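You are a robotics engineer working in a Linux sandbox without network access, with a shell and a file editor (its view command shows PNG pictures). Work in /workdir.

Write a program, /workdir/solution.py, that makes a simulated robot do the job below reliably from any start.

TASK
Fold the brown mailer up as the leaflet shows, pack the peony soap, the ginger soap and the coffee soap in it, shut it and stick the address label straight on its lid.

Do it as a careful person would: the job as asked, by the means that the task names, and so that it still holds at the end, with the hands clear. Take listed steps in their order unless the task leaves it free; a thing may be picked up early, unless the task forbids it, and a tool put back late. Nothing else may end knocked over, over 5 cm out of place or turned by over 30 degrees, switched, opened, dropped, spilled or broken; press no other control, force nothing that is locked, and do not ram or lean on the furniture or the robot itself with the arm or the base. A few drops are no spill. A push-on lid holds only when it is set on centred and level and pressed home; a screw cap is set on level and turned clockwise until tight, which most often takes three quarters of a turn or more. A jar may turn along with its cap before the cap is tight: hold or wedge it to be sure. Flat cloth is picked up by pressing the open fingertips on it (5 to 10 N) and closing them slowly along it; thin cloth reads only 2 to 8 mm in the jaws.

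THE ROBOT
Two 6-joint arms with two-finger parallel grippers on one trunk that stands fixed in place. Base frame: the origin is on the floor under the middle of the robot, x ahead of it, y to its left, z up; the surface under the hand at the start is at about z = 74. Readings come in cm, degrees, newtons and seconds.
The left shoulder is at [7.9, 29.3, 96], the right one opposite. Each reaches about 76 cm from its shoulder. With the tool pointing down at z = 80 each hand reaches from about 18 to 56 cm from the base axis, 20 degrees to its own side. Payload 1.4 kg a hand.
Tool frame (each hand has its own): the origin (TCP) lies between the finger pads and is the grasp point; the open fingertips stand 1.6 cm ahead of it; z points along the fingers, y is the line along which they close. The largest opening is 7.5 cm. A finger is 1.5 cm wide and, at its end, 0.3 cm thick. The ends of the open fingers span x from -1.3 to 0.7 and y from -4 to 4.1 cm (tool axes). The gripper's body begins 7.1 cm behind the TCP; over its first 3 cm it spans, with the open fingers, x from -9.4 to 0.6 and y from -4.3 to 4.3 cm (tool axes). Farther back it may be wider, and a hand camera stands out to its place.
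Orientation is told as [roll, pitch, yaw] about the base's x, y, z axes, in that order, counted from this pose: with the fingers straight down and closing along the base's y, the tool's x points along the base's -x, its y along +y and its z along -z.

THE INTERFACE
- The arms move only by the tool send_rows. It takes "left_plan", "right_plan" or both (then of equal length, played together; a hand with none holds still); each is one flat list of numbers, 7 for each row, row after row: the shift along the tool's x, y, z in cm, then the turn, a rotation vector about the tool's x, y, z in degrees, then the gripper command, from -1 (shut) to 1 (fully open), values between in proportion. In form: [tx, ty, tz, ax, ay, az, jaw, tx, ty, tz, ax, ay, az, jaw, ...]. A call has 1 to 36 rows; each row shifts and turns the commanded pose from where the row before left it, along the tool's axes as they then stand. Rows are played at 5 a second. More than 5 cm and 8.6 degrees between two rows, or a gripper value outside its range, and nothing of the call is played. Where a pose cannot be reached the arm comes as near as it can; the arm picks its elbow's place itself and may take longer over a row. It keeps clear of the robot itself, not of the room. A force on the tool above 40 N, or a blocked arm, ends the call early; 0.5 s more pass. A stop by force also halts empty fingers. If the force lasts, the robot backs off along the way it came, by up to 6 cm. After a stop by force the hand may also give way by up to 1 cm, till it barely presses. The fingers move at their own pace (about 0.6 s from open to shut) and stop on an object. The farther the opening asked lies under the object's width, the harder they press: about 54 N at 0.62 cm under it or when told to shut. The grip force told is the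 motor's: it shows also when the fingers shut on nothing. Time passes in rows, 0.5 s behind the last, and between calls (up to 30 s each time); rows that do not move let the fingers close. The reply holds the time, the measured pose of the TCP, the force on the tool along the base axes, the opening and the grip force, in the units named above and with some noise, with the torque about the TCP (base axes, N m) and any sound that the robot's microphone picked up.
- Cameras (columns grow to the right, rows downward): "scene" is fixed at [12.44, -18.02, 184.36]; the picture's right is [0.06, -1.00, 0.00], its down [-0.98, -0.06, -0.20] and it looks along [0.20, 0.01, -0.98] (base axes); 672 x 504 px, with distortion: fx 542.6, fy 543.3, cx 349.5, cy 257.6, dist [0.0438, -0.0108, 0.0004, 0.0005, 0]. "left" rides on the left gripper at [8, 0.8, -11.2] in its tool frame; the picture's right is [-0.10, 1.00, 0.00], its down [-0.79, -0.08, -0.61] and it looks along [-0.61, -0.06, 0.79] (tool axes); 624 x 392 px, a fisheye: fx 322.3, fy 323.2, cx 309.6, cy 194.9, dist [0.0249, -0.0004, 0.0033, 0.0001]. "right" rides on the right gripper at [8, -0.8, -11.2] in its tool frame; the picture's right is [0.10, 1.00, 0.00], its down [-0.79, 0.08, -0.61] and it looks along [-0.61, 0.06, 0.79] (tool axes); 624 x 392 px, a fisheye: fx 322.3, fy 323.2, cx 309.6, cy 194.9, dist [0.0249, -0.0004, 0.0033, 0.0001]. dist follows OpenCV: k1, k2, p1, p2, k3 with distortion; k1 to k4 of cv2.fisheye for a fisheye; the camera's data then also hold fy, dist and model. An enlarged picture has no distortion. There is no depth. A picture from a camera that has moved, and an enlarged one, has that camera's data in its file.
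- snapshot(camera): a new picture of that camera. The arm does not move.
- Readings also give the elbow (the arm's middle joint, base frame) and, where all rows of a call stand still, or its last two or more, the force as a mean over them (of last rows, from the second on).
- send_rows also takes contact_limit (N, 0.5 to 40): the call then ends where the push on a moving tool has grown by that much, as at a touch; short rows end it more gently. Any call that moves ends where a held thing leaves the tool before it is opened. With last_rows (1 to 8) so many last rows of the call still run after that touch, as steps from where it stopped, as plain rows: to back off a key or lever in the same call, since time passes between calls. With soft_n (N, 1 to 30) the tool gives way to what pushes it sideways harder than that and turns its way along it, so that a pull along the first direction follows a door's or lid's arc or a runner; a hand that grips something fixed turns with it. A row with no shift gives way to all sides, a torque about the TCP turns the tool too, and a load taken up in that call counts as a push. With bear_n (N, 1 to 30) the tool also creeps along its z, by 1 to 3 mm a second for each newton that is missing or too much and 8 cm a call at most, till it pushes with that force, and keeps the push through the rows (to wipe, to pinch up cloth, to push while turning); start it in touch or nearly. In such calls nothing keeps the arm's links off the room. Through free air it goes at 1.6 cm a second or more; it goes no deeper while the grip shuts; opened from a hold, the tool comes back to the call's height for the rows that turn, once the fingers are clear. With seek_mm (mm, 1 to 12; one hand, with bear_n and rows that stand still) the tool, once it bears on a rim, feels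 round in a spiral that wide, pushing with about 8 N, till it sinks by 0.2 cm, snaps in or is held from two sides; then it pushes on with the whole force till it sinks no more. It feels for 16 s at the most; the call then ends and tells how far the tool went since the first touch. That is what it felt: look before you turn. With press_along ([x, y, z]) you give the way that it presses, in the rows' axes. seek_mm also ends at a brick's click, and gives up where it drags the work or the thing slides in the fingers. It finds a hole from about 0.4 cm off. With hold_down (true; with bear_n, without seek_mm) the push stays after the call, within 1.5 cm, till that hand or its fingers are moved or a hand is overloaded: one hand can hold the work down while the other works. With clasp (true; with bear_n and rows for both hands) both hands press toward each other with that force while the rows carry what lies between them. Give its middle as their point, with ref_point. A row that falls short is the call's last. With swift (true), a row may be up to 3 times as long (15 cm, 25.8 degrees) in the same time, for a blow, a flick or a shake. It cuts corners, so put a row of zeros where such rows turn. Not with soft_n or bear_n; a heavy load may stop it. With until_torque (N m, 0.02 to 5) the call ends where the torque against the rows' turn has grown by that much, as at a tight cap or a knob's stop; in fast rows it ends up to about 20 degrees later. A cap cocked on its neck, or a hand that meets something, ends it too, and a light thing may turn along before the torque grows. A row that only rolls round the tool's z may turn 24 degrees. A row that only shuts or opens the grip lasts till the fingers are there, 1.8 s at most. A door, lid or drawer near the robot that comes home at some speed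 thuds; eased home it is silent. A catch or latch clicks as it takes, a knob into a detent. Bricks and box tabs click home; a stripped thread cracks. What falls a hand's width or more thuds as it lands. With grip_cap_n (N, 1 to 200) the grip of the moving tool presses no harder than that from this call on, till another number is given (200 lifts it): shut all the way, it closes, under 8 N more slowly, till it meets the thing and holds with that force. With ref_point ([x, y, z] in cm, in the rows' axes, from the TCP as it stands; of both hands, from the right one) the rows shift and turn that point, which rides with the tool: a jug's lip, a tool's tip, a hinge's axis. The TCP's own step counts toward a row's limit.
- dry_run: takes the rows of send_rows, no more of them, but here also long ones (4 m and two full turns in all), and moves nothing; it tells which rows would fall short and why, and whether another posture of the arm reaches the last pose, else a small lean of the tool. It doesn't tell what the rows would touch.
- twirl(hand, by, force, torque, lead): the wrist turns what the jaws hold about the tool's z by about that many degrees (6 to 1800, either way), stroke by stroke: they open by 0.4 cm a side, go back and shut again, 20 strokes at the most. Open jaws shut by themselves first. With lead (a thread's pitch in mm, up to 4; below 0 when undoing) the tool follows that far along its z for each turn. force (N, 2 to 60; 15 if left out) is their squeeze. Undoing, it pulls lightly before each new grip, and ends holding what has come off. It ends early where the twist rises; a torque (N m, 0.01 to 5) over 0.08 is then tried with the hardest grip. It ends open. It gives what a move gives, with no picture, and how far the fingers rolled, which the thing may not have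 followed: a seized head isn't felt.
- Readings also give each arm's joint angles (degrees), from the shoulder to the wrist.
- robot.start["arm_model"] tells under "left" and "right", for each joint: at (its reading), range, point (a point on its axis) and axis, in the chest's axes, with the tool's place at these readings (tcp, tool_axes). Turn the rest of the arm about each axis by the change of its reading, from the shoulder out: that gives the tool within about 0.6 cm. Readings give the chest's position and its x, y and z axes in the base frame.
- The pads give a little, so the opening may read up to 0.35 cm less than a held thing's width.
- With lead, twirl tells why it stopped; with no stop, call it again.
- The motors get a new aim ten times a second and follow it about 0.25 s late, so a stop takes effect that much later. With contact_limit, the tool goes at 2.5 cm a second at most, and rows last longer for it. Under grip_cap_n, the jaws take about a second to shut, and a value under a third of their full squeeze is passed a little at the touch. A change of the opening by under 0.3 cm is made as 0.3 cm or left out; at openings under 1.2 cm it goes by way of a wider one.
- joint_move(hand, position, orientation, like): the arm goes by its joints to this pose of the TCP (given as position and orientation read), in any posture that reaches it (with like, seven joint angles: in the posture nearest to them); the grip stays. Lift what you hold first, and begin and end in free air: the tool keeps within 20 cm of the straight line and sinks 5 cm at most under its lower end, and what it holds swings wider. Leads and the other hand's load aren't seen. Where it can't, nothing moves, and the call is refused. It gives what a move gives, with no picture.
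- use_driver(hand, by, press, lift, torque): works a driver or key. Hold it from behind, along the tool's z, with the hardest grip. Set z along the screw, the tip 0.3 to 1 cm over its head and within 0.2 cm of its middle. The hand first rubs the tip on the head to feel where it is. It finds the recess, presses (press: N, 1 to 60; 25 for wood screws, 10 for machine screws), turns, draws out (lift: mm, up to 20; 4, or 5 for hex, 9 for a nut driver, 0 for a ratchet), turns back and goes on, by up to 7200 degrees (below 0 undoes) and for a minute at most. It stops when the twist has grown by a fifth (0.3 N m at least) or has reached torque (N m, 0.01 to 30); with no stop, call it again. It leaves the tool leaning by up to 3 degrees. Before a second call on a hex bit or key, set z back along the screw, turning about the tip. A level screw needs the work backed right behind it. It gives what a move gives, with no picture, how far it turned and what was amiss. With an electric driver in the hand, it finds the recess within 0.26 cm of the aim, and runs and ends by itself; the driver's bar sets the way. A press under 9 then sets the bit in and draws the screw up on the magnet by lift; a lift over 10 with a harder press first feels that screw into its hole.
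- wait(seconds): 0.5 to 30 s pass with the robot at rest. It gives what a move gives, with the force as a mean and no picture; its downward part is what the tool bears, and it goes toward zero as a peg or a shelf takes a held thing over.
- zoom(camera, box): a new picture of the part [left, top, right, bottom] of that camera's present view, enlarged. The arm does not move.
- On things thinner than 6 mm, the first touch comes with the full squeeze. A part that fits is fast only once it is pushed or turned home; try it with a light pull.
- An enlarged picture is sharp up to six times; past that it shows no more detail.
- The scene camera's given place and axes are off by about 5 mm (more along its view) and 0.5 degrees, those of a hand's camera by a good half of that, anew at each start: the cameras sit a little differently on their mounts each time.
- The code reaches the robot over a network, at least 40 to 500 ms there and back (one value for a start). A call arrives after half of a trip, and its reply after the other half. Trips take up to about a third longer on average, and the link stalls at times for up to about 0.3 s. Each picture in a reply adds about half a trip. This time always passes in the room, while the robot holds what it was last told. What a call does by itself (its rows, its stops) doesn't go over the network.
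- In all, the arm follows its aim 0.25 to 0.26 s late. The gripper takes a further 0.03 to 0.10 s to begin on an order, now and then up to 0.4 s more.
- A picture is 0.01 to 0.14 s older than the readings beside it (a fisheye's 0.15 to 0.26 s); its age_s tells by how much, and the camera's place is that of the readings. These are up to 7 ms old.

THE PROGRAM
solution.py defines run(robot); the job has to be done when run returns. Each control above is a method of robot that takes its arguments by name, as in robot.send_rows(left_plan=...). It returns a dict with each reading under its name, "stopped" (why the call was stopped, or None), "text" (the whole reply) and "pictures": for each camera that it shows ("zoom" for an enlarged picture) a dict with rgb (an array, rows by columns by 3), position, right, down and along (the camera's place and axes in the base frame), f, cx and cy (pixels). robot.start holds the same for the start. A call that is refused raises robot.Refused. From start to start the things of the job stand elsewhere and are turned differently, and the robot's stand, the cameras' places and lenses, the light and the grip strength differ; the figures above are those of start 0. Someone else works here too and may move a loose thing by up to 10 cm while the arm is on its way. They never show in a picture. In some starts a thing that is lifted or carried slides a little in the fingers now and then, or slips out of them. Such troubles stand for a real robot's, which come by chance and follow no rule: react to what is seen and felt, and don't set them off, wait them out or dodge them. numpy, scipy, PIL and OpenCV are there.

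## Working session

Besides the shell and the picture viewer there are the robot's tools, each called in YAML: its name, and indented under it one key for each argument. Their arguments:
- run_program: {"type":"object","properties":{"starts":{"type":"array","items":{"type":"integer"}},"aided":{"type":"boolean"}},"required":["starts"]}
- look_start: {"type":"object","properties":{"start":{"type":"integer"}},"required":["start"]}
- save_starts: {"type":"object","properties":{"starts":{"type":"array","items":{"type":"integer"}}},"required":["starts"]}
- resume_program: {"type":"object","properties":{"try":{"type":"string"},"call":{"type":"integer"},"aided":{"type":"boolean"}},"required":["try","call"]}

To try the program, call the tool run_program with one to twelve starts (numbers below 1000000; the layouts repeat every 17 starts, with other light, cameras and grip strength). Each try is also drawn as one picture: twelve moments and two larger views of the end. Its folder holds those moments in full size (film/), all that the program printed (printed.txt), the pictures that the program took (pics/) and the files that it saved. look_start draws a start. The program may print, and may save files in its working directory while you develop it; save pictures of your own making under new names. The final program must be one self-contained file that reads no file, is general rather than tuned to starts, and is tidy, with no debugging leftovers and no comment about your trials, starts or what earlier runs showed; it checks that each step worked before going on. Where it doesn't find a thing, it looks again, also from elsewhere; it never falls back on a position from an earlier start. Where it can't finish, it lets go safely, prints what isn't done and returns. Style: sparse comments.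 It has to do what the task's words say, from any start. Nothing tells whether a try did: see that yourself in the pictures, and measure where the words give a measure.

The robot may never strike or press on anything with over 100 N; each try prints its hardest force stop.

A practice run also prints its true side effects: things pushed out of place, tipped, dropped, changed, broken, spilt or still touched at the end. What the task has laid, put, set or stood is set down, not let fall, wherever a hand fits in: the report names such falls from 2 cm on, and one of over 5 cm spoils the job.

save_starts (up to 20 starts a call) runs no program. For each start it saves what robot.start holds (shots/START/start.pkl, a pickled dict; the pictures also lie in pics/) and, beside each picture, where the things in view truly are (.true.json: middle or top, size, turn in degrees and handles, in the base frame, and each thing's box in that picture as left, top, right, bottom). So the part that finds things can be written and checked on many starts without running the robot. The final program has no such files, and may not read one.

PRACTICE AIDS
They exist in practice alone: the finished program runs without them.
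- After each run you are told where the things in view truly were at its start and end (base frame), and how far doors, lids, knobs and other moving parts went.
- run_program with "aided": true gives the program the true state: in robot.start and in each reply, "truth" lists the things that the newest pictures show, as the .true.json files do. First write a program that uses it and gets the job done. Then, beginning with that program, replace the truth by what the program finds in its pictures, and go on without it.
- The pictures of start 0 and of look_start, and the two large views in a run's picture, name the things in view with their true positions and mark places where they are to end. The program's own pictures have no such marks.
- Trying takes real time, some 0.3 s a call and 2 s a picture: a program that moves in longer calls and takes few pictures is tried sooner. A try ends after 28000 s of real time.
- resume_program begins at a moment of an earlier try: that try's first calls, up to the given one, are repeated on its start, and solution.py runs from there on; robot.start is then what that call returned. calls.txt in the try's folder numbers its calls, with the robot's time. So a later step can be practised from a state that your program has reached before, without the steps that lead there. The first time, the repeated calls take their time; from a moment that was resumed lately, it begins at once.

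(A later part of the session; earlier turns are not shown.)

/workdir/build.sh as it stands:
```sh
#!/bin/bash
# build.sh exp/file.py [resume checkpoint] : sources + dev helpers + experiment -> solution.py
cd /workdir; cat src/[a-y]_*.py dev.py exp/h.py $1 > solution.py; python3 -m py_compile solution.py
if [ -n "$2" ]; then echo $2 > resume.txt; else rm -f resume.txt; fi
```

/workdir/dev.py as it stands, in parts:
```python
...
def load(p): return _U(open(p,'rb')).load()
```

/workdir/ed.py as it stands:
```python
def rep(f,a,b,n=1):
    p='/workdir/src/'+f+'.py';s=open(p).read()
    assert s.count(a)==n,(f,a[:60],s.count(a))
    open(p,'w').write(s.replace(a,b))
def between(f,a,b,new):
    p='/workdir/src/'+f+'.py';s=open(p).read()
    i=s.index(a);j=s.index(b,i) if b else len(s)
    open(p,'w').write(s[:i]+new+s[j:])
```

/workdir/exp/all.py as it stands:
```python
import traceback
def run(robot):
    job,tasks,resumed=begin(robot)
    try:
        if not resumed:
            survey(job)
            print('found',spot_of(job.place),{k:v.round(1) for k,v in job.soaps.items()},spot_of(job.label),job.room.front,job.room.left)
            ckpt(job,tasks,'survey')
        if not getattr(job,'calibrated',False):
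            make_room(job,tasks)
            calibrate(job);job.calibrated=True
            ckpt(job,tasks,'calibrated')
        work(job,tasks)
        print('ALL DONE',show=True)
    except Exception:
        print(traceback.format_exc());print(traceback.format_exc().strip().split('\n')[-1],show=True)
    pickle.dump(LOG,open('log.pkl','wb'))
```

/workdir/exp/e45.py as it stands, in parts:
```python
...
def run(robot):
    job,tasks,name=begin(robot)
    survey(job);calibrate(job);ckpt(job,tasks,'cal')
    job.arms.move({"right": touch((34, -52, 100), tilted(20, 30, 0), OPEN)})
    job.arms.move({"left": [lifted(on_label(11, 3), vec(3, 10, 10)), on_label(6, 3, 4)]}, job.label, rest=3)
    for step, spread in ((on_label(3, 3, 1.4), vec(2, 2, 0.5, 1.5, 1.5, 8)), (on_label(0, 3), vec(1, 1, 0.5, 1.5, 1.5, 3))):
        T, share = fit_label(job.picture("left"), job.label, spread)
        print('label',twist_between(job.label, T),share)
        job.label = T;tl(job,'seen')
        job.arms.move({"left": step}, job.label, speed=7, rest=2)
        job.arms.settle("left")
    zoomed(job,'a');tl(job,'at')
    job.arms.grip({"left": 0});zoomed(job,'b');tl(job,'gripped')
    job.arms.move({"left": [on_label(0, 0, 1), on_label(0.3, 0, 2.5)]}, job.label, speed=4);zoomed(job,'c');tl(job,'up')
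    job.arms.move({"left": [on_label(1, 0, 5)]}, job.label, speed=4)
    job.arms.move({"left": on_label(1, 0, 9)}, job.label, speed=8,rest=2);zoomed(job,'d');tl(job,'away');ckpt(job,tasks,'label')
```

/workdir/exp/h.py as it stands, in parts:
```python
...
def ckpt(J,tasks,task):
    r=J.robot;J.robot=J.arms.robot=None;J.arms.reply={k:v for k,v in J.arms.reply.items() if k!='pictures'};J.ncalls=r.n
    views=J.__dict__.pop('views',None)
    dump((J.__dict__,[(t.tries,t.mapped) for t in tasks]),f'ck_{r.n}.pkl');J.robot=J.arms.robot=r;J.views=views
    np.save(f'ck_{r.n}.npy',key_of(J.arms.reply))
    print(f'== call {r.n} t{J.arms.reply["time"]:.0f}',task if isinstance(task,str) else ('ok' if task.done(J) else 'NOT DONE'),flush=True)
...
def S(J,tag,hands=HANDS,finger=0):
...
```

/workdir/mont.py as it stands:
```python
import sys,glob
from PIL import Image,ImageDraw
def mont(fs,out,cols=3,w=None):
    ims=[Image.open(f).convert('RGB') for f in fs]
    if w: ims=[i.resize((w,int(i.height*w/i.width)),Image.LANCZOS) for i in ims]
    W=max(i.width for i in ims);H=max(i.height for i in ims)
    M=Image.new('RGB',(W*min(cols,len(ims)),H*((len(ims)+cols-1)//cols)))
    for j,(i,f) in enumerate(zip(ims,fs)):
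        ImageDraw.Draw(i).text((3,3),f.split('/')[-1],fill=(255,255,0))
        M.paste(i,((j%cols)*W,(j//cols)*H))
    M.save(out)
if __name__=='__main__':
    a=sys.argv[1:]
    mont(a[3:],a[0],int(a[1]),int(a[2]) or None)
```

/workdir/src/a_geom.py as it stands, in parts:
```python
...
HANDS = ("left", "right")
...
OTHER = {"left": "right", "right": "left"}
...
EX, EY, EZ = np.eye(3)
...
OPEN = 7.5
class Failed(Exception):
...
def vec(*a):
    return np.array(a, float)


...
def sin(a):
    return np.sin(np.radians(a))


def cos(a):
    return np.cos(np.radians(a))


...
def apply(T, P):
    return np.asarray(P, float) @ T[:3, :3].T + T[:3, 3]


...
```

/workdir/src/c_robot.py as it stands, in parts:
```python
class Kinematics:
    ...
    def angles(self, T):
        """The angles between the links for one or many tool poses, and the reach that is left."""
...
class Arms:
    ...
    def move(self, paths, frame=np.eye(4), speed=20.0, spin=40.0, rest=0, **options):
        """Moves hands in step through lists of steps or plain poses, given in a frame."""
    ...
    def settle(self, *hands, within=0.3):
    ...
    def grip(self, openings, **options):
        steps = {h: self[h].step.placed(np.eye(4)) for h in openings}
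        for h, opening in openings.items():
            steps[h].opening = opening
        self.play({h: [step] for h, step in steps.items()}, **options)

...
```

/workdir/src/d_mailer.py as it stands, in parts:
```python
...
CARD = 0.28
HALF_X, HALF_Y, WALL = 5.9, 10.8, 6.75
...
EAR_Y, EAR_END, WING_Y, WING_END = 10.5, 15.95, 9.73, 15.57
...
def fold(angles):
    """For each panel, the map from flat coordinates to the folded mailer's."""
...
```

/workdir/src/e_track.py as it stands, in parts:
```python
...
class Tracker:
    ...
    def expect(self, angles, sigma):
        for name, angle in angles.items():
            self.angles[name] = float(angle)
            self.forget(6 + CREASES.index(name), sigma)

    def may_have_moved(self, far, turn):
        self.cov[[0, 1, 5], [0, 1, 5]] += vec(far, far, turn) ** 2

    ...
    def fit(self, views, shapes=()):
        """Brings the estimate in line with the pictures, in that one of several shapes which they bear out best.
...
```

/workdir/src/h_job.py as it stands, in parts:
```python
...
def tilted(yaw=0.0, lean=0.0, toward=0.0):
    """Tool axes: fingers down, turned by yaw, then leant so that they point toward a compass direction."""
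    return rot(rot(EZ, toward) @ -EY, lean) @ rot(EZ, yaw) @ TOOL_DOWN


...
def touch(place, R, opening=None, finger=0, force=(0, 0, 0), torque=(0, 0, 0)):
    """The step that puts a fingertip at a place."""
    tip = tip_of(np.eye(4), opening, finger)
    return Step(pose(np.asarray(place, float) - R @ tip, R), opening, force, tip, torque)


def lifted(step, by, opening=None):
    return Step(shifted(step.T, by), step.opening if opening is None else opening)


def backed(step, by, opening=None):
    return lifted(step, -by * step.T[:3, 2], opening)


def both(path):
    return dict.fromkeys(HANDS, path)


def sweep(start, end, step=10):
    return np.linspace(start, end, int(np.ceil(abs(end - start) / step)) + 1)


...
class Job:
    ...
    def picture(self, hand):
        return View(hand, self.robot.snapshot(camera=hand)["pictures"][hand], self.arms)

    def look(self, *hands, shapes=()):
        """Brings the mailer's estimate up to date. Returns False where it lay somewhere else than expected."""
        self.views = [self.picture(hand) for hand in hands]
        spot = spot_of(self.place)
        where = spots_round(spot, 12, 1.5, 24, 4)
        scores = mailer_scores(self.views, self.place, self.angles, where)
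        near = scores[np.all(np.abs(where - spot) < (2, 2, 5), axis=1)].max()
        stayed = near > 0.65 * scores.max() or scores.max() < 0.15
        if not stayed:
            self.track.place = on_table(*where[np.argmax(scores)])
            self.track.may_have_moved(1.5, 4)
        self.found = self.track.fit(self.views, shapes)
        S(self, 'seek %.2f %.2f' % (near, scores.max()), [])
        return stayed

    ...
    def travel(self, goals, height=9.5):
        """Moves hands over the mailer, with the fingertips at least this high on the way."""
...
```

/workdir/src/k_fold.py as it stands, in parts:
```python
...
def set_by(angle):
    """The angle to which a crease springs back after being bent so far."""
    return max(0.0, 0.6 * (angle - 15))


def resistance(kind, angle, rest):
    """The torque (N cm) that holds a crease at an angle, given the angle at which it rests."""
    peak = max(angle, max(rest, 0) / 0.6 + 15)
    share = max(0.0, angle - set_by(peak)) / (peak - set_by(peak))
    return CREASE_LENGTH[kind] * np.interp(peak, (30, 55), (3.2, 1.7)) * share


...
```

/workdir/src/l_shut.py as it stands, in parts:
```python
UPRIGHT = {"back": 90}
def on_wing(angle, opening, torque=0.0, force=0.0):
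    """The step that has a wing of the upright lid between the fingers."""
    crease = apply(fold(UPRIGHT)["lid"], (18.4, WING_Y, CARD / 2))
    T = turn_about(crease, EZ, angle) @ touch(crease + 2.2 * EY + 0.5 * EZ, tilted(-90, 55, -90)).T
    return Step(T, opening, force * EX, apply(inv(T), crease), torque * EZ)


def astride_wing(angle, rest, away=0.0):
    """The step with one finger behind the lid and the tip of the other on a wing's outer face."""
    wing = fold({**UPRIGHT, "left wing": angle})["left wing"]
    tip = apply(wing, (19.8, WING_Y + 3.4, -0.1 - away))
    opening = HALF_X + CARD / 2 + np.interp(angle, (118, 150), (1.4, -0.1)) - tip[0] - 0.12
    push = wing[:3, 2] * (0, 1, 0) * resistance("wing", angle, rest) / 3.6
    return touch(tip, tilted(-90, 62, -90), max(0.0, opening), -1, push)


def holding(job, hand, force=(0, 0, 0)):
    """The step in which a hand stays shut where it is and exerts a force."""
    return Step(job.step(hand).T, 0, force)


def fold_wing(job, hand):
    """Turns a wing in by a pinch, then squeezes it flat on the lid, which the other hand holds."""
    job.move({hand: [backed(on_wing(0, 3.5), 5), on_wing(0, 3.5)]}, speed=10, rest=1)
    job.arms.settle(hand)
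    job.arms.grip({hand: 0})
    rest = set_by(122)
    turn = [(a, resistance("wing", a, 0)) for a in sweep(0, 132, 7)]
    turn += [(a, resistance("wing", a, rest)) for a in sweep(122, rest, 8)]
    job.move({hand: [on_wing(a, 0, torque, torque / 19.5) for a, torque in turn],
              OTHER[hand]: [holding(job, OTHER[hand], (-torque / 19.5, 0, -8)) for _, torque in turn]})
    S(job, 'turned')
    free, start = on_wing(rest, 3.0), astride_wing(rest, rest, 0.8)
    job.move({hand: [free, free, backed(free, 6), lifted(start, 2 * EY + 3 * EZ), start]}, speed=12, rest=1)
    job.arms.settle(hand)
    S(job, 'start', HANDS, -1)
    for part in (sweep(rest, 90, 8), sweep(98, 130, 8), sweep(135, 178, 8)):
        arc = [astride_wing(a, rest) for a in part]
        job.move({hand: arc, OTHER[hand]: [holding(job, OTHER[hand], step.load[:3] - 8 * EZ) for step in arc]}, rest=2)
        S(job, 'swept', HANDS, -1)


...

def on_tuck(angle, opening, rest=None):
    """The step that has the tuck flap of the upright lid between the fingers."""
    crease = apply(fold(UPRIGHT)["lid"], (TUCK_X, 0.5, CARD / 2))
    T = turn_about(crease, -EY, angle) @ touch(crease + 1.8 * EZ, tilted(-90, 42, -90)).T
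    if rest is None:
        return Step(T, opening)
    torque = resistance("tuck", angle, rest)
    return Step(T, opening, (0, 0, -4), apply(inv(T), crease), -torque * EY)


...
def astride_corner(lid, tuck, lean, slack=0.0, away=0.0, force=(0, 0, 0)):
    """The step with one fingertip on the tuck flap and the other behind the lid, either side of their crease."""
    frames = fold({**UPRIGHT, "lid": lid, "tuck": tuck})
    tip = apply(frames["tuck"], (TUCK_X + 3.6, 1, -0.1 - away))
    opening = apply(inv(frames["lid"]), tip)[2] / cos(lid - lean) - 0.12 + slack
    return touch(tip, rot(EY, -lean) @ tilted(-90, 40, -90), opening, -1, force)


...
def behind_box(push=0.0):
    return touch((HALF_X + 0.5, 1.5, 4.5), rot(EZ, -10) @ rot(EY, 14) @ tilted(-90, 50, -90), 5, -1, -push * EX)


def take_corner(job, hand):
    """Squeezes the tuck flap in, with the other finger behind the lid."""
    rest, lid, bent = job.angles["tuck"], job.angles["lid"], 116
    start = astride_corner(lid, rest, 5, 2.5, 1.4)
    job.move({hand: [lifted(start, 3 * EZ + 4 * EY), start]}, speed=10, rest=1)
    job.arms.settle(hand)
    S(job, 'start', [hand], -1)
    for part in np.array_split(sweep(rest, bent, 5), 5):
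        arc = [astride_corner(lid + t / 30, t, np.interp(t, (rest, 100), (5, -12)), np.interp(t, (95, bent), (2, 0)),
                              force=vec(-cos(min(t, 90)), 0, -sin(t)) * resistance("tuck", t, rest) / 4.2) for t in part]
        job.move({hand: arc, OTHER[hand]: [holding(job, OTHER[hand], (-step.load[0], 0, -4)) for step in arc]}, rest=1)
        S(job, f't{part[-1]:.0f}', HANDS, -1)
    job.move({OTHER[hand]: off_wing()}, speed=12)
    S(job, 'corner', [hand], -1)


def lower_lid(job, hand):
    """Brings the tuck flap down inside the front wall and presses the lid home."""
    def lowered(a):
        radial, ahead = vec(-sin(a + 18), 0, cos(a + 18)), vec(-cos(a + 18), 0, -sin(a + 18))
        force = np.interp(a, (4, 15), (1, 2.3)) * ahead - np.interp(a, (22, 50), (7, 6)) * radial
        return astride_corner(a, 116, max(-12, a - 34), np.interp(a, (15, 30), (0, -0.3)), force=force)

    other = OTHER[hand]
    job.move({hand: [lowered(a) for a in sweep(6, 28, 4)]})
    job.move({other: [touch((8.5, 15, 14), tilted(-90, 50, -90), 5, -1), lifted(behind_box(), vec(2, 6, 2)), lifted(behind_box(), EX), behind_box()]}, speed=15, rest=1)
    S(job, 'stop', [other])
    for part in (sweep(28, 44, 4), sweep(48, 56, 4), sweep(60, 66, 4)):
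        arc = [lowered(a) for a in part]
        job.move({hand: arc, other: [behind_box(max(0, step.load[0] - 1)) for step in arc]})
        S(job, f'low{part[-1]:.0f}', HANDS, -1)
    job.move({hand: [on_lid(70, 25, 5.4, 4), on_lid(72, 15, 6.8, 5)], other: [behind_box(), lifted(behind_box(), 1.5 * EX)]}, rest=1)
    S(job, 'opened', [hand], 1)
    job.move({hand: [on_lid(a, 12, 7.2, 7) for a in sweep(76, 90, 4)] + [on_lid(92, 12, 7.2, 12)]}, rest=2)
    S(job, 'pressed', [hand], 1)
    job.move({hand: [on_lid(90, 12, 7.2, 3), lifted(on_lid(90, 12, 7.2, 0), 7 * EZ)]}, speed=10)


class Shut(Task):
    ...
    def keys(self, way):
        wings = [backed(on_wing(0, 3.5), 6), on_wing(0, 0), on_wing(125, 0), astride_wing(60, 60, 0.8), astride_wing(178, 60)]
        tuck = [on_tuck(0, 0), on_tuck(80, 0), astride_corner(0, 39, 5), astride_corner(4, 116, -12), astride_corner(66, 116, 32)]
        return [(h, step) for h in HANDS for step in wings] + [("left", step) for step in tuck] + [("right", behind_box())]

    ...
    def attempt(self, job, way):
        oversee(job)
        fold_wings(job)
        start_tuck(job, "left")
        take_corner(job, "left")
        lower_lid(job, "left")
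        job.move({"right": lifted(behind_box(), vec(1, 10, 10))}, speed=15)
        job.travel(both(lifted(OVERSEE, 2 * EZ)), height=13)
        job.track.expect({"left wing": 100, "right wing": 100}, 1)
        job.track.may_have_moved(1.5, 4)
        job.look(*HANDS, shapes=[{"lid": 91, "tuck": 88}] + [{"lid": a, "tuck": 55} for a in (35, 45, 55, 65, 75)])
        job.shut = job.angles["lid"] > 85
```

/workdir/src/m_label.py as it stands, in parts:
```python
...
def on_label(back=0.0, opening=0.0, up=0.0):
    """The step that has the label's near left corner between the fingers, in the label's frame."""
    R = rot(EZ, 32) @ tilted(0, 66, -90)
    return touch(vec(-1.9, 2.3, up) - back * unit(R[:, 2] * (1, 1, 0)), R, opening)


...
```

```bash
cd /workdir; for s in 1 3 6 7; do echo == $s; grep -vE "look|seek" runs/084_start$s/log.txt; done; python3 mont.py /tmp/m.png 4 400 $(for s in 1 3 6 7; do for n in a b c d; do echo runs/084_start$s/$n.png; done; done)
```

```text
== 1
== call 22 t30 cal
label [-0.19 -0.07  0.81 -0.54  0.48  0.24] 0.96875
seen true [48.2, -31.2, 81.6] -115.0 0 est [ 48.3 -31.2  82.3] -113.3 tip in label [-5.5  6.6  2.8] w 2.96
label [0.06 0.03 0.23 0.13 0.06 0.53] 0.890625
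seen true [48.2, -31.2, 81.6] -115.0 0 est [ 48.4 -31.2  82.5] -112.7 tip in label [-3.8  4.7  0.5] w 2.96
at true [48.2, -31.3, 80.8] -115.0 0 est [ 48.4 -31.2  82.5] -112.7 tip in label [-1.9  2.3 -0. ] w 2.96
gripped true [48.2, -31.2, 81.5] -115.0 0 est [ 48.4 -31.2  82.5] -112.7 tip in label [-1.9  2.3 -0.2] w 0.0
up true [48.2, -31.2, 81.5] -115.0 0 est [ 48.4 -31.2  82.5] -112.7 tip in label [-1.8  2.4  2.9] w 0.0
away true [48.2, -31.2, 81.5] -115.0 0 est [ 48.4 -31.2  82.5] -112.7 tip in label [-2.4  3.1  9.5] w 0.0
== call 40 t52 label
== 3
== call 31 t41 cal
label [ 0.01  0.92  0.56  0.34 -0.96  2.01] 0.90625
seen true [38.8, -25.7, 81.6] -98.0 0 est [ 38.1 -24.6  82.1] -96.8 tip in label [-4.9  6.9  3.3] w 3.01
label [-0.03 -0.16 -0.01  0.13  0.15 -0.12] 0.984375
seen true [38.8, -25.7, 81.6] -98.0 0 est [ 38.1 -24.8  82.1] -96.9 tip in label [-3.5  5.2  1.3] w 3.01
at true [38.8, -25.7, 81.6] -98.0 0 est [ 38.1 -24.8  82.1] -96.9 tip in label [-2.   2.4 -0. ] w 3.01
gripped true [38.0, -26.0, 81.8] -108.0 53 est [ 38.1 -24.8  82.1] -96.9 tip in label [-2.   2.3  0.2] w 0.0
up true [38.9, -25.4, 83.4] -97.0 20 est [ 38.1 -24.8  82.1] -96.9 tip in label [-2.   2.4  2.8] w 0.0
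away true [38.4, -24.5, 89.5] -100.0 33 est [ 38.1 -24.8  82.1] -96.9 tip in label [-2.3  3.1  9.6] w 0.0
== call 45 t59 label
== 6
== call 22 t32 cal
label [-0.37  0.03  0.85 -0.74  0.39  1.07] 0.96875
seen true [44.0, -31.9, 81.6] -94.0 0 est [ 43.1 -31.4  82.4] -93.3 tip in label [-5.   7.1  3.1] w 3.0
label [ 0.14  0.   -0.07 -0.04 -0.07 -0.11] 1.0
seen true [44.0, -31.9, 81.6] -94.0 0 est [ 43.2 -31.4  82.3] -93.4 tip in label [-3.6  4.9  1.3] w 3.0
at true [44.0, -31.9, 81.6] -94.0 0 est [ 43.2 -31.4  82.3] -93.4 tip in label [-2.   2.5 -0.1] w 3.0
gripped true [43.4, -32.3, 82.1] -103.0 33 est [ 43.2 -31.4  82.3] -93.4 tip in label [-1.9  2.3  0.4] w 0.0
up true [44.1, -31.7, 83.5] -93.0 23 est [ 43.2 -31.4  82.3] -93.4 tip in label [-2.   2.2  3.3] w 0.0
away true [43.3, -30.7, 89.1] -96.0 33 est [ 43.2 -31.4  82.3] -93.4 tip in label [-2.4  3.1  9.3] w 0.0
== call 36 t50 label
== 7
== call 22 t40 cal
label [-0.3   0.04  0.57 -0.09 -0.34  0.52] 0.984375
seen true [32.9, -31.5, 81.6] -106.0 0 est [ 32.4 -31.2  82. ] -105.0 tip in label [-5.3  7.   3.2] w 3.06
label [0.07 0.07 0.02 0.19 0.03 0.19] 1.0
seen true [32.9, -31.5, 81.6] -106.0 0 est [ 32.5 -31.1  82. ] -104.8 tip in label [-3.7  4.8  1.1] w 3.06
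at true [32.9, -31.5, 81.6] -106.0 0 est [ 32.5 -31.1  82. ] -104.8 tip in label [-1.8  2.4 -0.1] w 3.06
gripped true [32.2, -31.7, 82.0] -116.0 44 est [ 32.5 -31.1  82. ] -104.8 tip in label [-1.8  2.2  0.2] w 0.02
up true [32.6, -31.4, 83.3] -105.0 20 est [ 32.5 -31.1  82. ] -104.8 tip in label [-2.1  2.1  2.7] w 0.02
away true [32.6, -30.1, 89.2] -108.0 34 est [ 32.5 -31.1  82. ] -104.8 tip in label [-2.3  3.1  9.3] w 0.02
== call 36 t64 label
```

View /tmp/m.png

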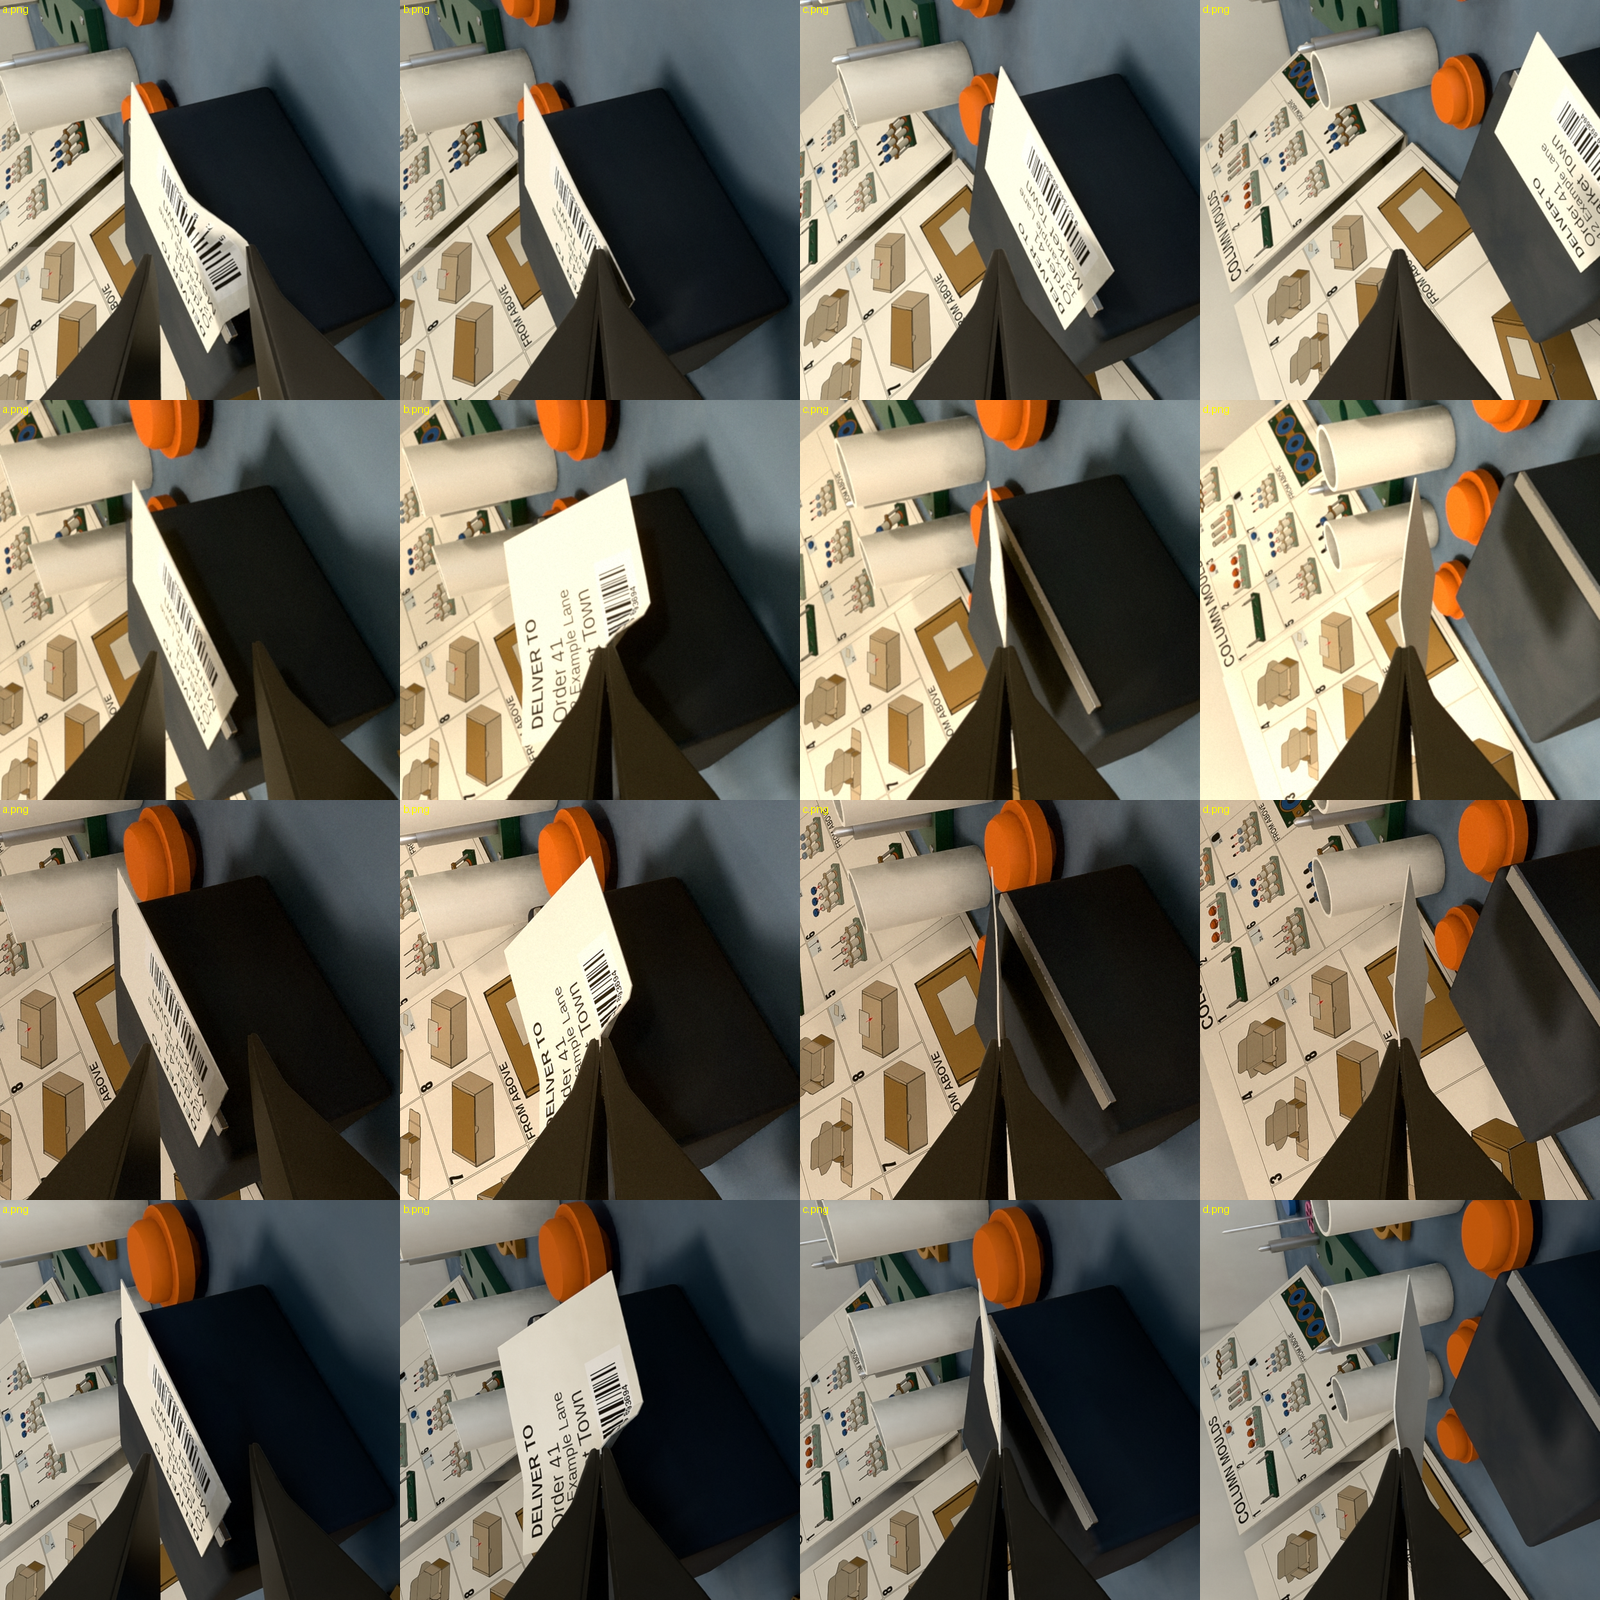

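```bash
cd /workdir
python3 - <<'E'
from ed import *
rep('h_job','''    def look(self, *hands, shapes=()):''','''    def glance(self, *hands, moved=(0.5, 2), shapes=()):
        """Refines the estimate of a mailer that a hand holds."""
        self.track.may_have_moved(*moved)
        self.track.fit([self.picture(hand) for hand in hands], shapes)

    def look(self, *hands, shapes=()):''')
between('l_shut','def astride_wing','def holding','''def astride_wing(angle, rest, away=0.0, camera_up=False):
    """The step with one finger behind the lid and the tip of the other on a wing's outer face."""
    wing = fold({**UPRIGHT, "left wing": angle})["left wing"]
    tip = apply(wing, (19.8 - 0.8 * camera_up, WING_Y + 3.4, -0.1 - away))
    opening = HALF_X + CARD / 2 + np.interp(angle, (118, 150), (1.4, -0.1)) - tip[0] - 0.12
    push = wing[:3, 2] * (0, 1, 0) * resistance("wing", angle, rest) / 3.6
    return touch(tip, tilted(90, 54, -90) if camera_up else tilted(-90, 62, -90), max(0.0, opening), 1 if camera_up else -1, push)


TURNING = touch((1, 19, 16), tilted(0, 52, -90), 4)


''')
between('l_shut','def fold_wing(','def on_tuck','''def fold_wing(job, hand, camera_up):
    """Turns a wing in by a pinch, then squeezes it flat on the lid, which the other hand holds."""
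    job.move({hand: [backed(on_wing(0, 3.5), 5), on_wing(0, 3.5)]}, speed=10, rest=1)
    job.arms.settle(hand)
    job.arms.grip({hand: 0})
    rest = set_by(122)
    turn = [(a, resistance("wing", a, 0)) for a in sweep(0, 132, 7)]
    turn += [(a, resistance("wing", a, rest)) for a in sweep(122, rest, 8)]
    job.move({hand: [on_wing(a, 0, torque, torque / 19.5) for a, torque in turn],
              OTHER[hand]: [holding(job, OTHER[hand], (-torque / 19.5, 0, -8)) for _, torque in turn]})
    S(job, 'turned')
    free, start = on_wing(rest, 3.0), astride_wing(rest, rest, 0.8, camera_up)
    job.move({hand: [free, free, backed(free, 6)]}, speed=12)
    job.move({hand: [TURNING] * camera_up + [lifted(start, 3 * EY + 3 * EZ)]}, rest=1)
    job.move({hand: start}, speed=10, rest=1)
    job.arms.settle(hand)
    S(job, 'start', HANDS, -1)
    arc = [astride_wing(a, rest, 0, camera_up) for a in sweep(rest, 178, 7)]
    job.move({hand: arc, OTHER[hand]: [holding(job, OTHER[hand], step.load[:3] - 8 * EZ) for step in arc]}, rest=2)
    S(job, 'swept', HANDS, -1)


def fold_wings(job):
    """Bends both wings right over, so that they stay square to the lid. The right hand goes on holding the lid, clear of the tuck flap."""
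    job.travel(both(backed(on_wing(0, 3.5), 6)), height=15)
    across = lifted(astride_wing(178, 178), 1.8 * EY, 3.5)
    job.move({"right": across}, speed=10, rest=1)
    job.arms.settle("right")
    job.arms.grip({"right": 0})
    fold_wing(job, "left", False)
    job.move({"left": holding(job, "left"), "right": [holding(job, "right"), across]})
    fold_wing(job, "right", True)
    job.move({"right": holding(job, "right", -8 * EZ), "left": off_wing(False)}, speed=12)
    job.track.expect({"left wing": 102, "right wing": 172}, 2)


def off_wing(camera_up):
    clear = astride_wing(88, 92, 1.0, camera_up)
    path = [astride_wing(a, 92, 0, camera_up) for a in sweep(170, 90, 10)] + [clear, lifted(clear, 3 * EY + 2 * EZ)]
    return path + [TURNING] * camera_up + [touch((3, 14, 19), tilted(-90, 48, -90), 5)]


''')
between('l_shut','def take_corner','def lower_lid','''def take_corner(job, hand):
    """Squeezes the tuck flap in, with the other finger behind the lid. Returns whether it is bent far enough."""
    job.move({hand: lifted(astride_corner(0, 40, 5, 2.5, 1.4), 3 * EZ + 6 * EY, OPEN)}, speed=12, rest=2)
    job.glance(hand, moved=(0.8, 2.5), shapes=[{"tuck": a} for a in np.arange(10, 80, 3)])
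    rest, lid, bent = job.angles["tuck"], job.angles["lid"], 116
    start = astride_corner(lid, rest, 5, 2.5, 1.4)
    job.move({hand: [lifted(start, 2 * EZ + 2 * EY), start]}, speed=10, rest=1)
    job.arms.settle(hand)
    S(job, 'start', [hand], -1)
    for part in np.array_split(sweep(rest, bent, 5), 3):
        arc = [astride_corner(lid + t / 30, t, np.interp(t, (rest, 100), (5, -12)), np.interp(t, (95, bent), (2, 0)),
                              force=vec(-cos(min(t, 90)), 0, -sin(t)) * resistance("tuck", t, rest) / 4.2) for t in part]
        job.move({hand: arc, OTHER[hand]: [holding(job, OTHER[hand], (-step.load[0], 0, -4)) for step in arc]}, rest=1)
        S(job, f't{part[-1]:.0f}', HANDS, -1)
    job.glance(hand, shapes=[{"tuck": a} for a in np.arange(40, 135, 3)])
    return job.angles["tuck"] > 100


''')
rep('l_shut','''    other = OTHER[hand]
    job.move({hand: [lowered(a) for a in sweep(6, 28, 4)]})
''','''    other = OTHER[hand]
    job.move({other: off_wing(True)}, speed=14)
    S(job, 'corner', [hand], -1)
    job.move({hand: [lowered(a) for a in sweep(6, 28, 4)]})
''')
rep('l_shut','''        wings = [backed(on_wing(0, 3.5), 6), on_wing(0, 0), on_wing(125, 0), astride_wing(60, 60, 0.8), astride_wing(178, 60)]
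''','''        wings = [backed(on_wing(0, 3.5), 6), on_wing(0, 0), on_wing(125, 0), astride_wing(178, 60)]
        right = [behind_box(), astride_wing(60, 60, 0.8, True), astride_wing(178, 60, 0, True)]
''')
rep('l_shut','''+ [("right", behind_box())]''','''+ [("right", step) for step in right]''')
rep('l_shut','''        take_corner(job, "left")
''','''        ckpt(job, [], 'tuck')
        if not any(take_corner(job, "left") for _ in range(3)):
            raise Failed("the tuck flap would not bend")
        ckpt(job, [], 'corner')
''')
rep('m_label','''    job.arms.move({"left": [lifted(on_label(11, 3), vec(3, 10, 10)), on_label(6, 3, 4)]}, job.label, rest=3)
    for step, spread in ((on_label(3, 3, 1.4), vec(2, 2, 0.5, 1.5, 1.5, 8)), (on_label(0, 3), vec(1, 1, 0.5, 1.5, 1.5, 3))):
''','''    job.arms.move({"left": [lifted(on_label(11, 3.8), vec(3, 10, 10)), on_label(6, 3.8, 4)]}, job.label, rest=3)
    for step, spread in ((on_label(3.5, 3.8, 1.4), vec(2, 2, 0.5, 1.5, 1.5, 8)), (on_label(3, 3.8, -0.2), vec(1, 1, 0.5, 1.5, 1.5, 3))):
''')
rep('m_label','''    job.arms.grip({"left": 0})
''','''    job.arms.move({"left": on_label(0, 3.8, -0.2)}, job.label, speed=6, rest=1)
    job.arms.grip({"left": 0})
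''')
E
./build.sh exp/all.py
```

```text
(no output)
```

resume_program:
  try: "074_start1"
  call: 281
  aided: true

```text
start 1: the program ran to its end; ended at 686 s after 63 calls; force stops 0; side effects: coffee soap was let fall 2 cm into its place; picture: runs/085_start1/film.png
truly, at the start (base frame, cm): brown mailer middle [46.1, -0.1, 74.1], turned -91.0 degrees; peony soap middle [30.3, 29.5, 75.0], turned -85.0 degrees; brown mailer inside top [46.5, -0.2, 74.3], turned -91.0 degrees; ginger soap middle [38.9, 29.1, 75.0], turned -59.0 degrees; coffee soap middle [65.8, 25.4, 75.0], turned 155.0 degrees; address label middle [48.2, -31.2, 81.6], turned -115.0 degrees; brown mailer left front ear middle [37.0, 13.1, 74.1], turned to -0.0 degrees (shut 90.0, open 0.0); brown mailer left inner wall middle [46.3, 21.5, 74.1], turned to 0.0 degrees (shut 90.0, open 0.0); brown mailer left wall top middle [46.2, 17.8, 74.1], turned to 0.0 degrees (shut 90.0, open 0.0); brown mailer front wall middle [36.8, -0.1, 74.1], turned to 0.0 degrees (shut 90.0, open 0.0); brown mailer right front ear middle [36.8, -13.2, 74.1], turned to -0.0 degrees (shut 90.0, open 0.0); brown mailer left outer wall middle [46.2, 14.1, 74.1], turned to -0.0 degrees (shut 90.0, open 0.0); brown mailer right outer wall middle [45.9, -14.4, 74.1], turned to -0.0 degrees (shut 90.0, open 0.0); brown mailer right wall top middle [45.9, -18.1, 74.1], turned to 0.0 degrees (shut 90.0, open 0.0); brown mailer left back ear middle [55.4, 12.9, 74.1], turned to 0.0 degrees (shut 90.0, open 0.0); brown mailer right inner wall middle [45.9, -21.8, 74.1], turned to 0.0 degrees (shut 90.0, open 0.0)
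truly, at the end (base frame, cm): brown mailer middle [37.5, -1.5, 74.1], turned -90.0 degrees; peony soap middle [38.6, 4.4, 75.3], turned 179.0 degrees; ginger soap middle [38.5, -1.2, 75.3], turned 0.0 degrees; address label middle [48.2, -31.2, 81.6], turned -115.0 degrees; brown mailer left wall top middle [37.5, 9.0, 81.0], turned to 85.9 degrees (shut 90.0, open 0.0); brown mailer right wall top middle [37.4, -12.1, 81.0], turned to 84.7 degrees (shut 90.0, open 0.0); brown mailer left lid wing middle [37.3, 7.6, 79.6], turned to 103.4 degrees (shut 90.0, open 0.0); brown mailer left outer wall middle [37.5, 9.3, 77.6], turned to 89.6 degrees (shut 90.0, open 0.0); brown mailer left front ear middle [34.2, 9.0, 77.5], turned to 89.5 degrees (shut 90.0, open 0.0); brown mailer right lid wing middle [37.1, -10.7, 79.6], turned to 103.1 degrees (shut 90.0, open 0.0); brown mailer right outer wall middle [37.4, -12.4, 77.6], turned to 89.6 degrees (shut 90.0, open 0.0); brown mailer lid middle [37.7, -1.5, 82.0], turned to 79.0 degrees (shut 90.0, open 0.0); brown mailer tuck flap middle [31.9, -1.5, 80.0], turned to 98.3 degrees (shut 90.0, open 0.0); brown mailer front wall middle [31.5, -1.5, 77.5], turned to 89.0 degrees (shut 90.0, open 0.0); label feeder middle [53.0, -33.4, 77.7], turned -115.0 degrees; foot bung middle [34.0, -50.5, 75.7], turned -90.0 degrees
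truly, parts that move: brown mailer left front ear turns from 90 (shut) to 0 (open) degrees: -0 at the start, -0 to 89.6 on the way, 89.5 at the end; brown mailer left inner wall turns from 90 (shut) to 0 (open) degrees: 0 at the start, 0 to 93.5 on the way, 93.5 at the end; brown mailer left wall top turns from 90 (shut) to 0 (open) degrees: 0 at the start, 0 to 88.3 on the way, 85.9 at the end; brown mailer front wall turns from 90 (shut) to 0 (open) degrees: 0 at the start, 0 to 89.6 on the way, 89 at the end; brown mailer right front ear turns from 90 (shut) to 0 (open) degrees: -0 at the start, -0 to 89.5 on the way, 89.5 at the end; brown mailer left outer wall turns from 90 (shut) to 0 (open) degrees: -0 at the start, -0 to 90 on the way, 89.6 at the end; brown mailer right outer wall turns from 90 (shut) to 0 (open) degrees: -0 at the start, -0 to 89.6 on the way, 89.6 at the end; brown mailer right wall top turns from 90 (shut) to 0 (open) degrees: 0 at the start, 0 to 86.1 on the way, 84.7 at the end
resumed from /workdir/runs/074_start1/ck_281.npy 0.0
<run_path>.Failed: the lid is not shut
```

```bash
cd /workdir && tail -n +2 runs/085_start1/log.txt | cut -c1-230
```

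```text
plan [[39.0, -2.0, 0.0]] M[0.1 0.2] -1 F89 li91 lt88 rfe90 ri93 ro90 rt86 
wall l[ 2.6 10.7 2.8] e[0.1 0. 0.2][-0. 0. -0.] x[ 1. -0. 0.] w0.9 g54 M[0.2 0.4] -1 B89 lbe90 lfe90 lo90 
  look289 [451 653] [38.9 -1.9 -0.6] [ 0.1  0.1 -0.4] rt90/86 ri90/93 li90/92
seek 1.64 1.64 M[0.1 0.1] -0  
plan M[0.1 0.1] -0  
* the lid is not shut way 0 ease 10 at [38.89 -1.93 -0.59] M[0.1 0.1] -0  
  look291 [464 653] [38.9 -1.9 -0.6] [ 0.1  0.1 -0.4] rt90/86 ri90/93 li90/92
seek 1.64 1.64 M[0.1 0.1] -0  
turned l[ 3.7 10.9 13.3] e[-0.2 0.2 0.1][-0. 1. 2.] x[ 7. -4. -6.] w0.2 g54 r[ 6. 8.1 13.9] e[ 0.2 -0. -0.2][0. 0. 0.] x[ 0. 0. -7.] w0.2 g54 M[0.1 0.3] -1 lw66 
start l[ 3.3 12. 14. ] e[-0. -0.1 0. ][-0. 0. 0.] x[ 0. -0. -1.] w3.9 r[ 5.7 8.1 13.9] e[ 0.1 -0. -0.2][0. 0. 0.] x[ 0. 0. -7.] w0.2 g55 M[0.1 0.2] -0 lw64 
swept l[ 5. 6.8 14.6] e[-0.4 0.5 0.5][-0. 1. 0.] x[ 2. -3. -3.] w0.6 g47 r[ 5.7 8.2 13.8] e[ 0.1 0.1 -0.2][ 0. -0. -0.] x[-0. 0. -7.] w0.2 g53 M[-0. 0.1] -0 lw172 
turned l[ 5.4 6.4 14.4] e[-0.4 0. 0.4][-1. 0. -1.] x[ 2. -1. -9.] w0.6 g46 r[ 4.2 11.1 13.3] e[0.2 0.4 0.2][-0. -0. 3.] x[-0. -1. -0.] w0.2 g54 M[ 0.1 -0.5] 1 rw67 
start l[ 5.1 6.4 14.4] e[-0.3 0. 0.4][-0. 0. -1.] x[ 2. -1. -9.] w0.6 g47 r[ 7.4 12.2 13.2] e[-0.1 0.1 -0.1][0. 0. 0.] x[ 1. -1. 0.] w3.9 M[ 0.1 -0.5] 1 rw65 
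swept l[ 4.9 6.4 14.4] e[-0.4 0. 0.4][-1. 1. -1.] x[ 1. -1. -9.] w0.6 g47 r[ 6. 6.7 13.4] e[-0.3 0.3 0.1][-0. -0. -0.] x[ 2. -2. -1.] w0.7 g41 M[-0. -0.5] -0 rw172 
turned l[ 4. 0.6 18.3] e[-0.1 0.1 -0.5][ 0. 1. -0.] x[-6. 4. -1.] w0.2 g55 M[ 0.2 -0.1] -2 lt86 lw104 L2 T76 
== call 319 t639 tuck
  look321 [102 138] [38.2 -2.4 -0.7] [ 0.9  0.4 -1.3] rt90/85 T44/37 ri90/94
start l[ 4.9 1. 22.3] e[ 0.1 -0. 0.2][-0. -0. 0.] x[ 1. -2. -2.] w3.8 M[0.9 0.5] -2 T37 
t68 l[ 2.9 1.1 20.1] e[0.4 0.1 0.2][ 0. -1. 0.] x[-2. 1. -2.] w5.1 r[ 6.8 5.9 13.1] e[-0.2 0.1 -0.1][-1. -0. -0.] x[ 2. -1. -5.] w0.7 g40 M[0.9 0.5] -2 T68 
t92 l[ 2.5 1.1 17.7] e[ 0.6 0.1 -0.6][ 1. -1. -0.] x[-1. 1. -4.] w5.7 r[ 6.7 6. 13.2] e[-0.3 0.2 -0. ][-1. -1. -1.] x[ 0. -1. -5.] w0.7 g40 M[0.9 0.5] -1 T103 
t116 l[ 2.7 1.3 17.1] e[0.8 0.3 0.2][ 1. -2. 0.] x[-1. -1. -6.] w3.6 g8 r[ 6.6 5.9 13.2] e[-0.4 0.1 -0. ][-1. -1. -1.] x[ 1. -2. -5.] w0.7 g40 M[0.9 0.6] -2 T115 
  look327 [31 62] [38.3 -2.3 -0.8] [ 0.8  0.4 -2.2] L-1/3 rt90/85 ri90/94 lt90/86
== call 327 t650 corner
  !! 328 |stopped in row 3 (left hand): the held thing left the tool; the commanded pose is now the measured one
corner l[ 1.1 1.3 16.3] e[-0.8 0.4 -0.5][ 1. 1. -0.] x[ 0. 0. -6.] w3.5 g2 M[0.8 0.4] -2 B91 li93 L12 rw105 
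  !! 331 |stopped in row 7 (left hand): the held thing left the tool; the commanded pose is now the measured one
stop r[9.3 1.4 3.7] e[ 0.4 0.3 -0.1][-0. -1. 0.] x[-1. -1. -0.] w5.0 M[0.9 0.4] -2 L30 
low44 l[-3. 1.6 11.8] e[ 0.6 0.6 -0.1][ 1. -0. 1.] x[ 5. -4. -8.] w3.9 g6 r[6.5 1.8 4.5] e[ 0.1 0.3 -0. ][ 0. -0. 0.] x[-5. -1. -1.] w5.0 M[0.8 0.4] -2 L46 
low56 l[-3.9 1.7 9.8] e[ 0.5 0.7 -0. ][ 1. -0. 1.] x[ 7. -4. -8.] w3.9 g5 r[6.3 1.8 4.5] e[-0.1 0.3 -0. ][0. 0. 0.] x[-5. -1. -1.] w5.0 M[0.8 0.5] -2 L57 
  !! 336 |stopped in row 3 (left hand): the held thing left the tool; the commanded pose is now the measured one
low66 l[-4.4 1.7 7.6] e[ 0.3 0.7 -0.3][ 2. -1. 1.] x[ 7. -2. -5.] w3.8 g2 r[6.2 1.9 4.4] e[-0.2 0.4 -0.1][0. 0. 0.] x[-6. -1. -1.] w5.0 M[0.7 0.5] -2 L69 rw103 
opened l[-0.4 1.7 9.6] e[1.4 0.7 0. ][ 1. -2. 2.] x[-4. 1. -2.] w6.9 M[-0.6 0.7] -0 L64 T104 
pressed l[-1.8 1.9 7.3] e[0.5 0.9 0.6][ 1. -1. 2.] x[ 5. -7. -21.] w7.2 M[-0.8 0.8] 1 L79 T98 
  look344 [241 656] [37.3 -1.7  0.3] [ 0.2  0.2 -0.3] lt90/86 rt90/85 lw100/103 li90/94 rw100/103 L82/79 T87/98
seek 0.48 0.48 M[0.2 0.2] -0  
== call 344 t686 NOT DONE
Traceback (most recent call last):
  File "solution.py", line 2540, in run
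    work(job,tasks)
    ~~~~^^^^^^^^^^^
  File "solution.py", line 2395, in work
    raise Failed(task.trouble)
<run_path>.Failed: the lid is not shut

<run_path>.Failed: the lid is not shut
```

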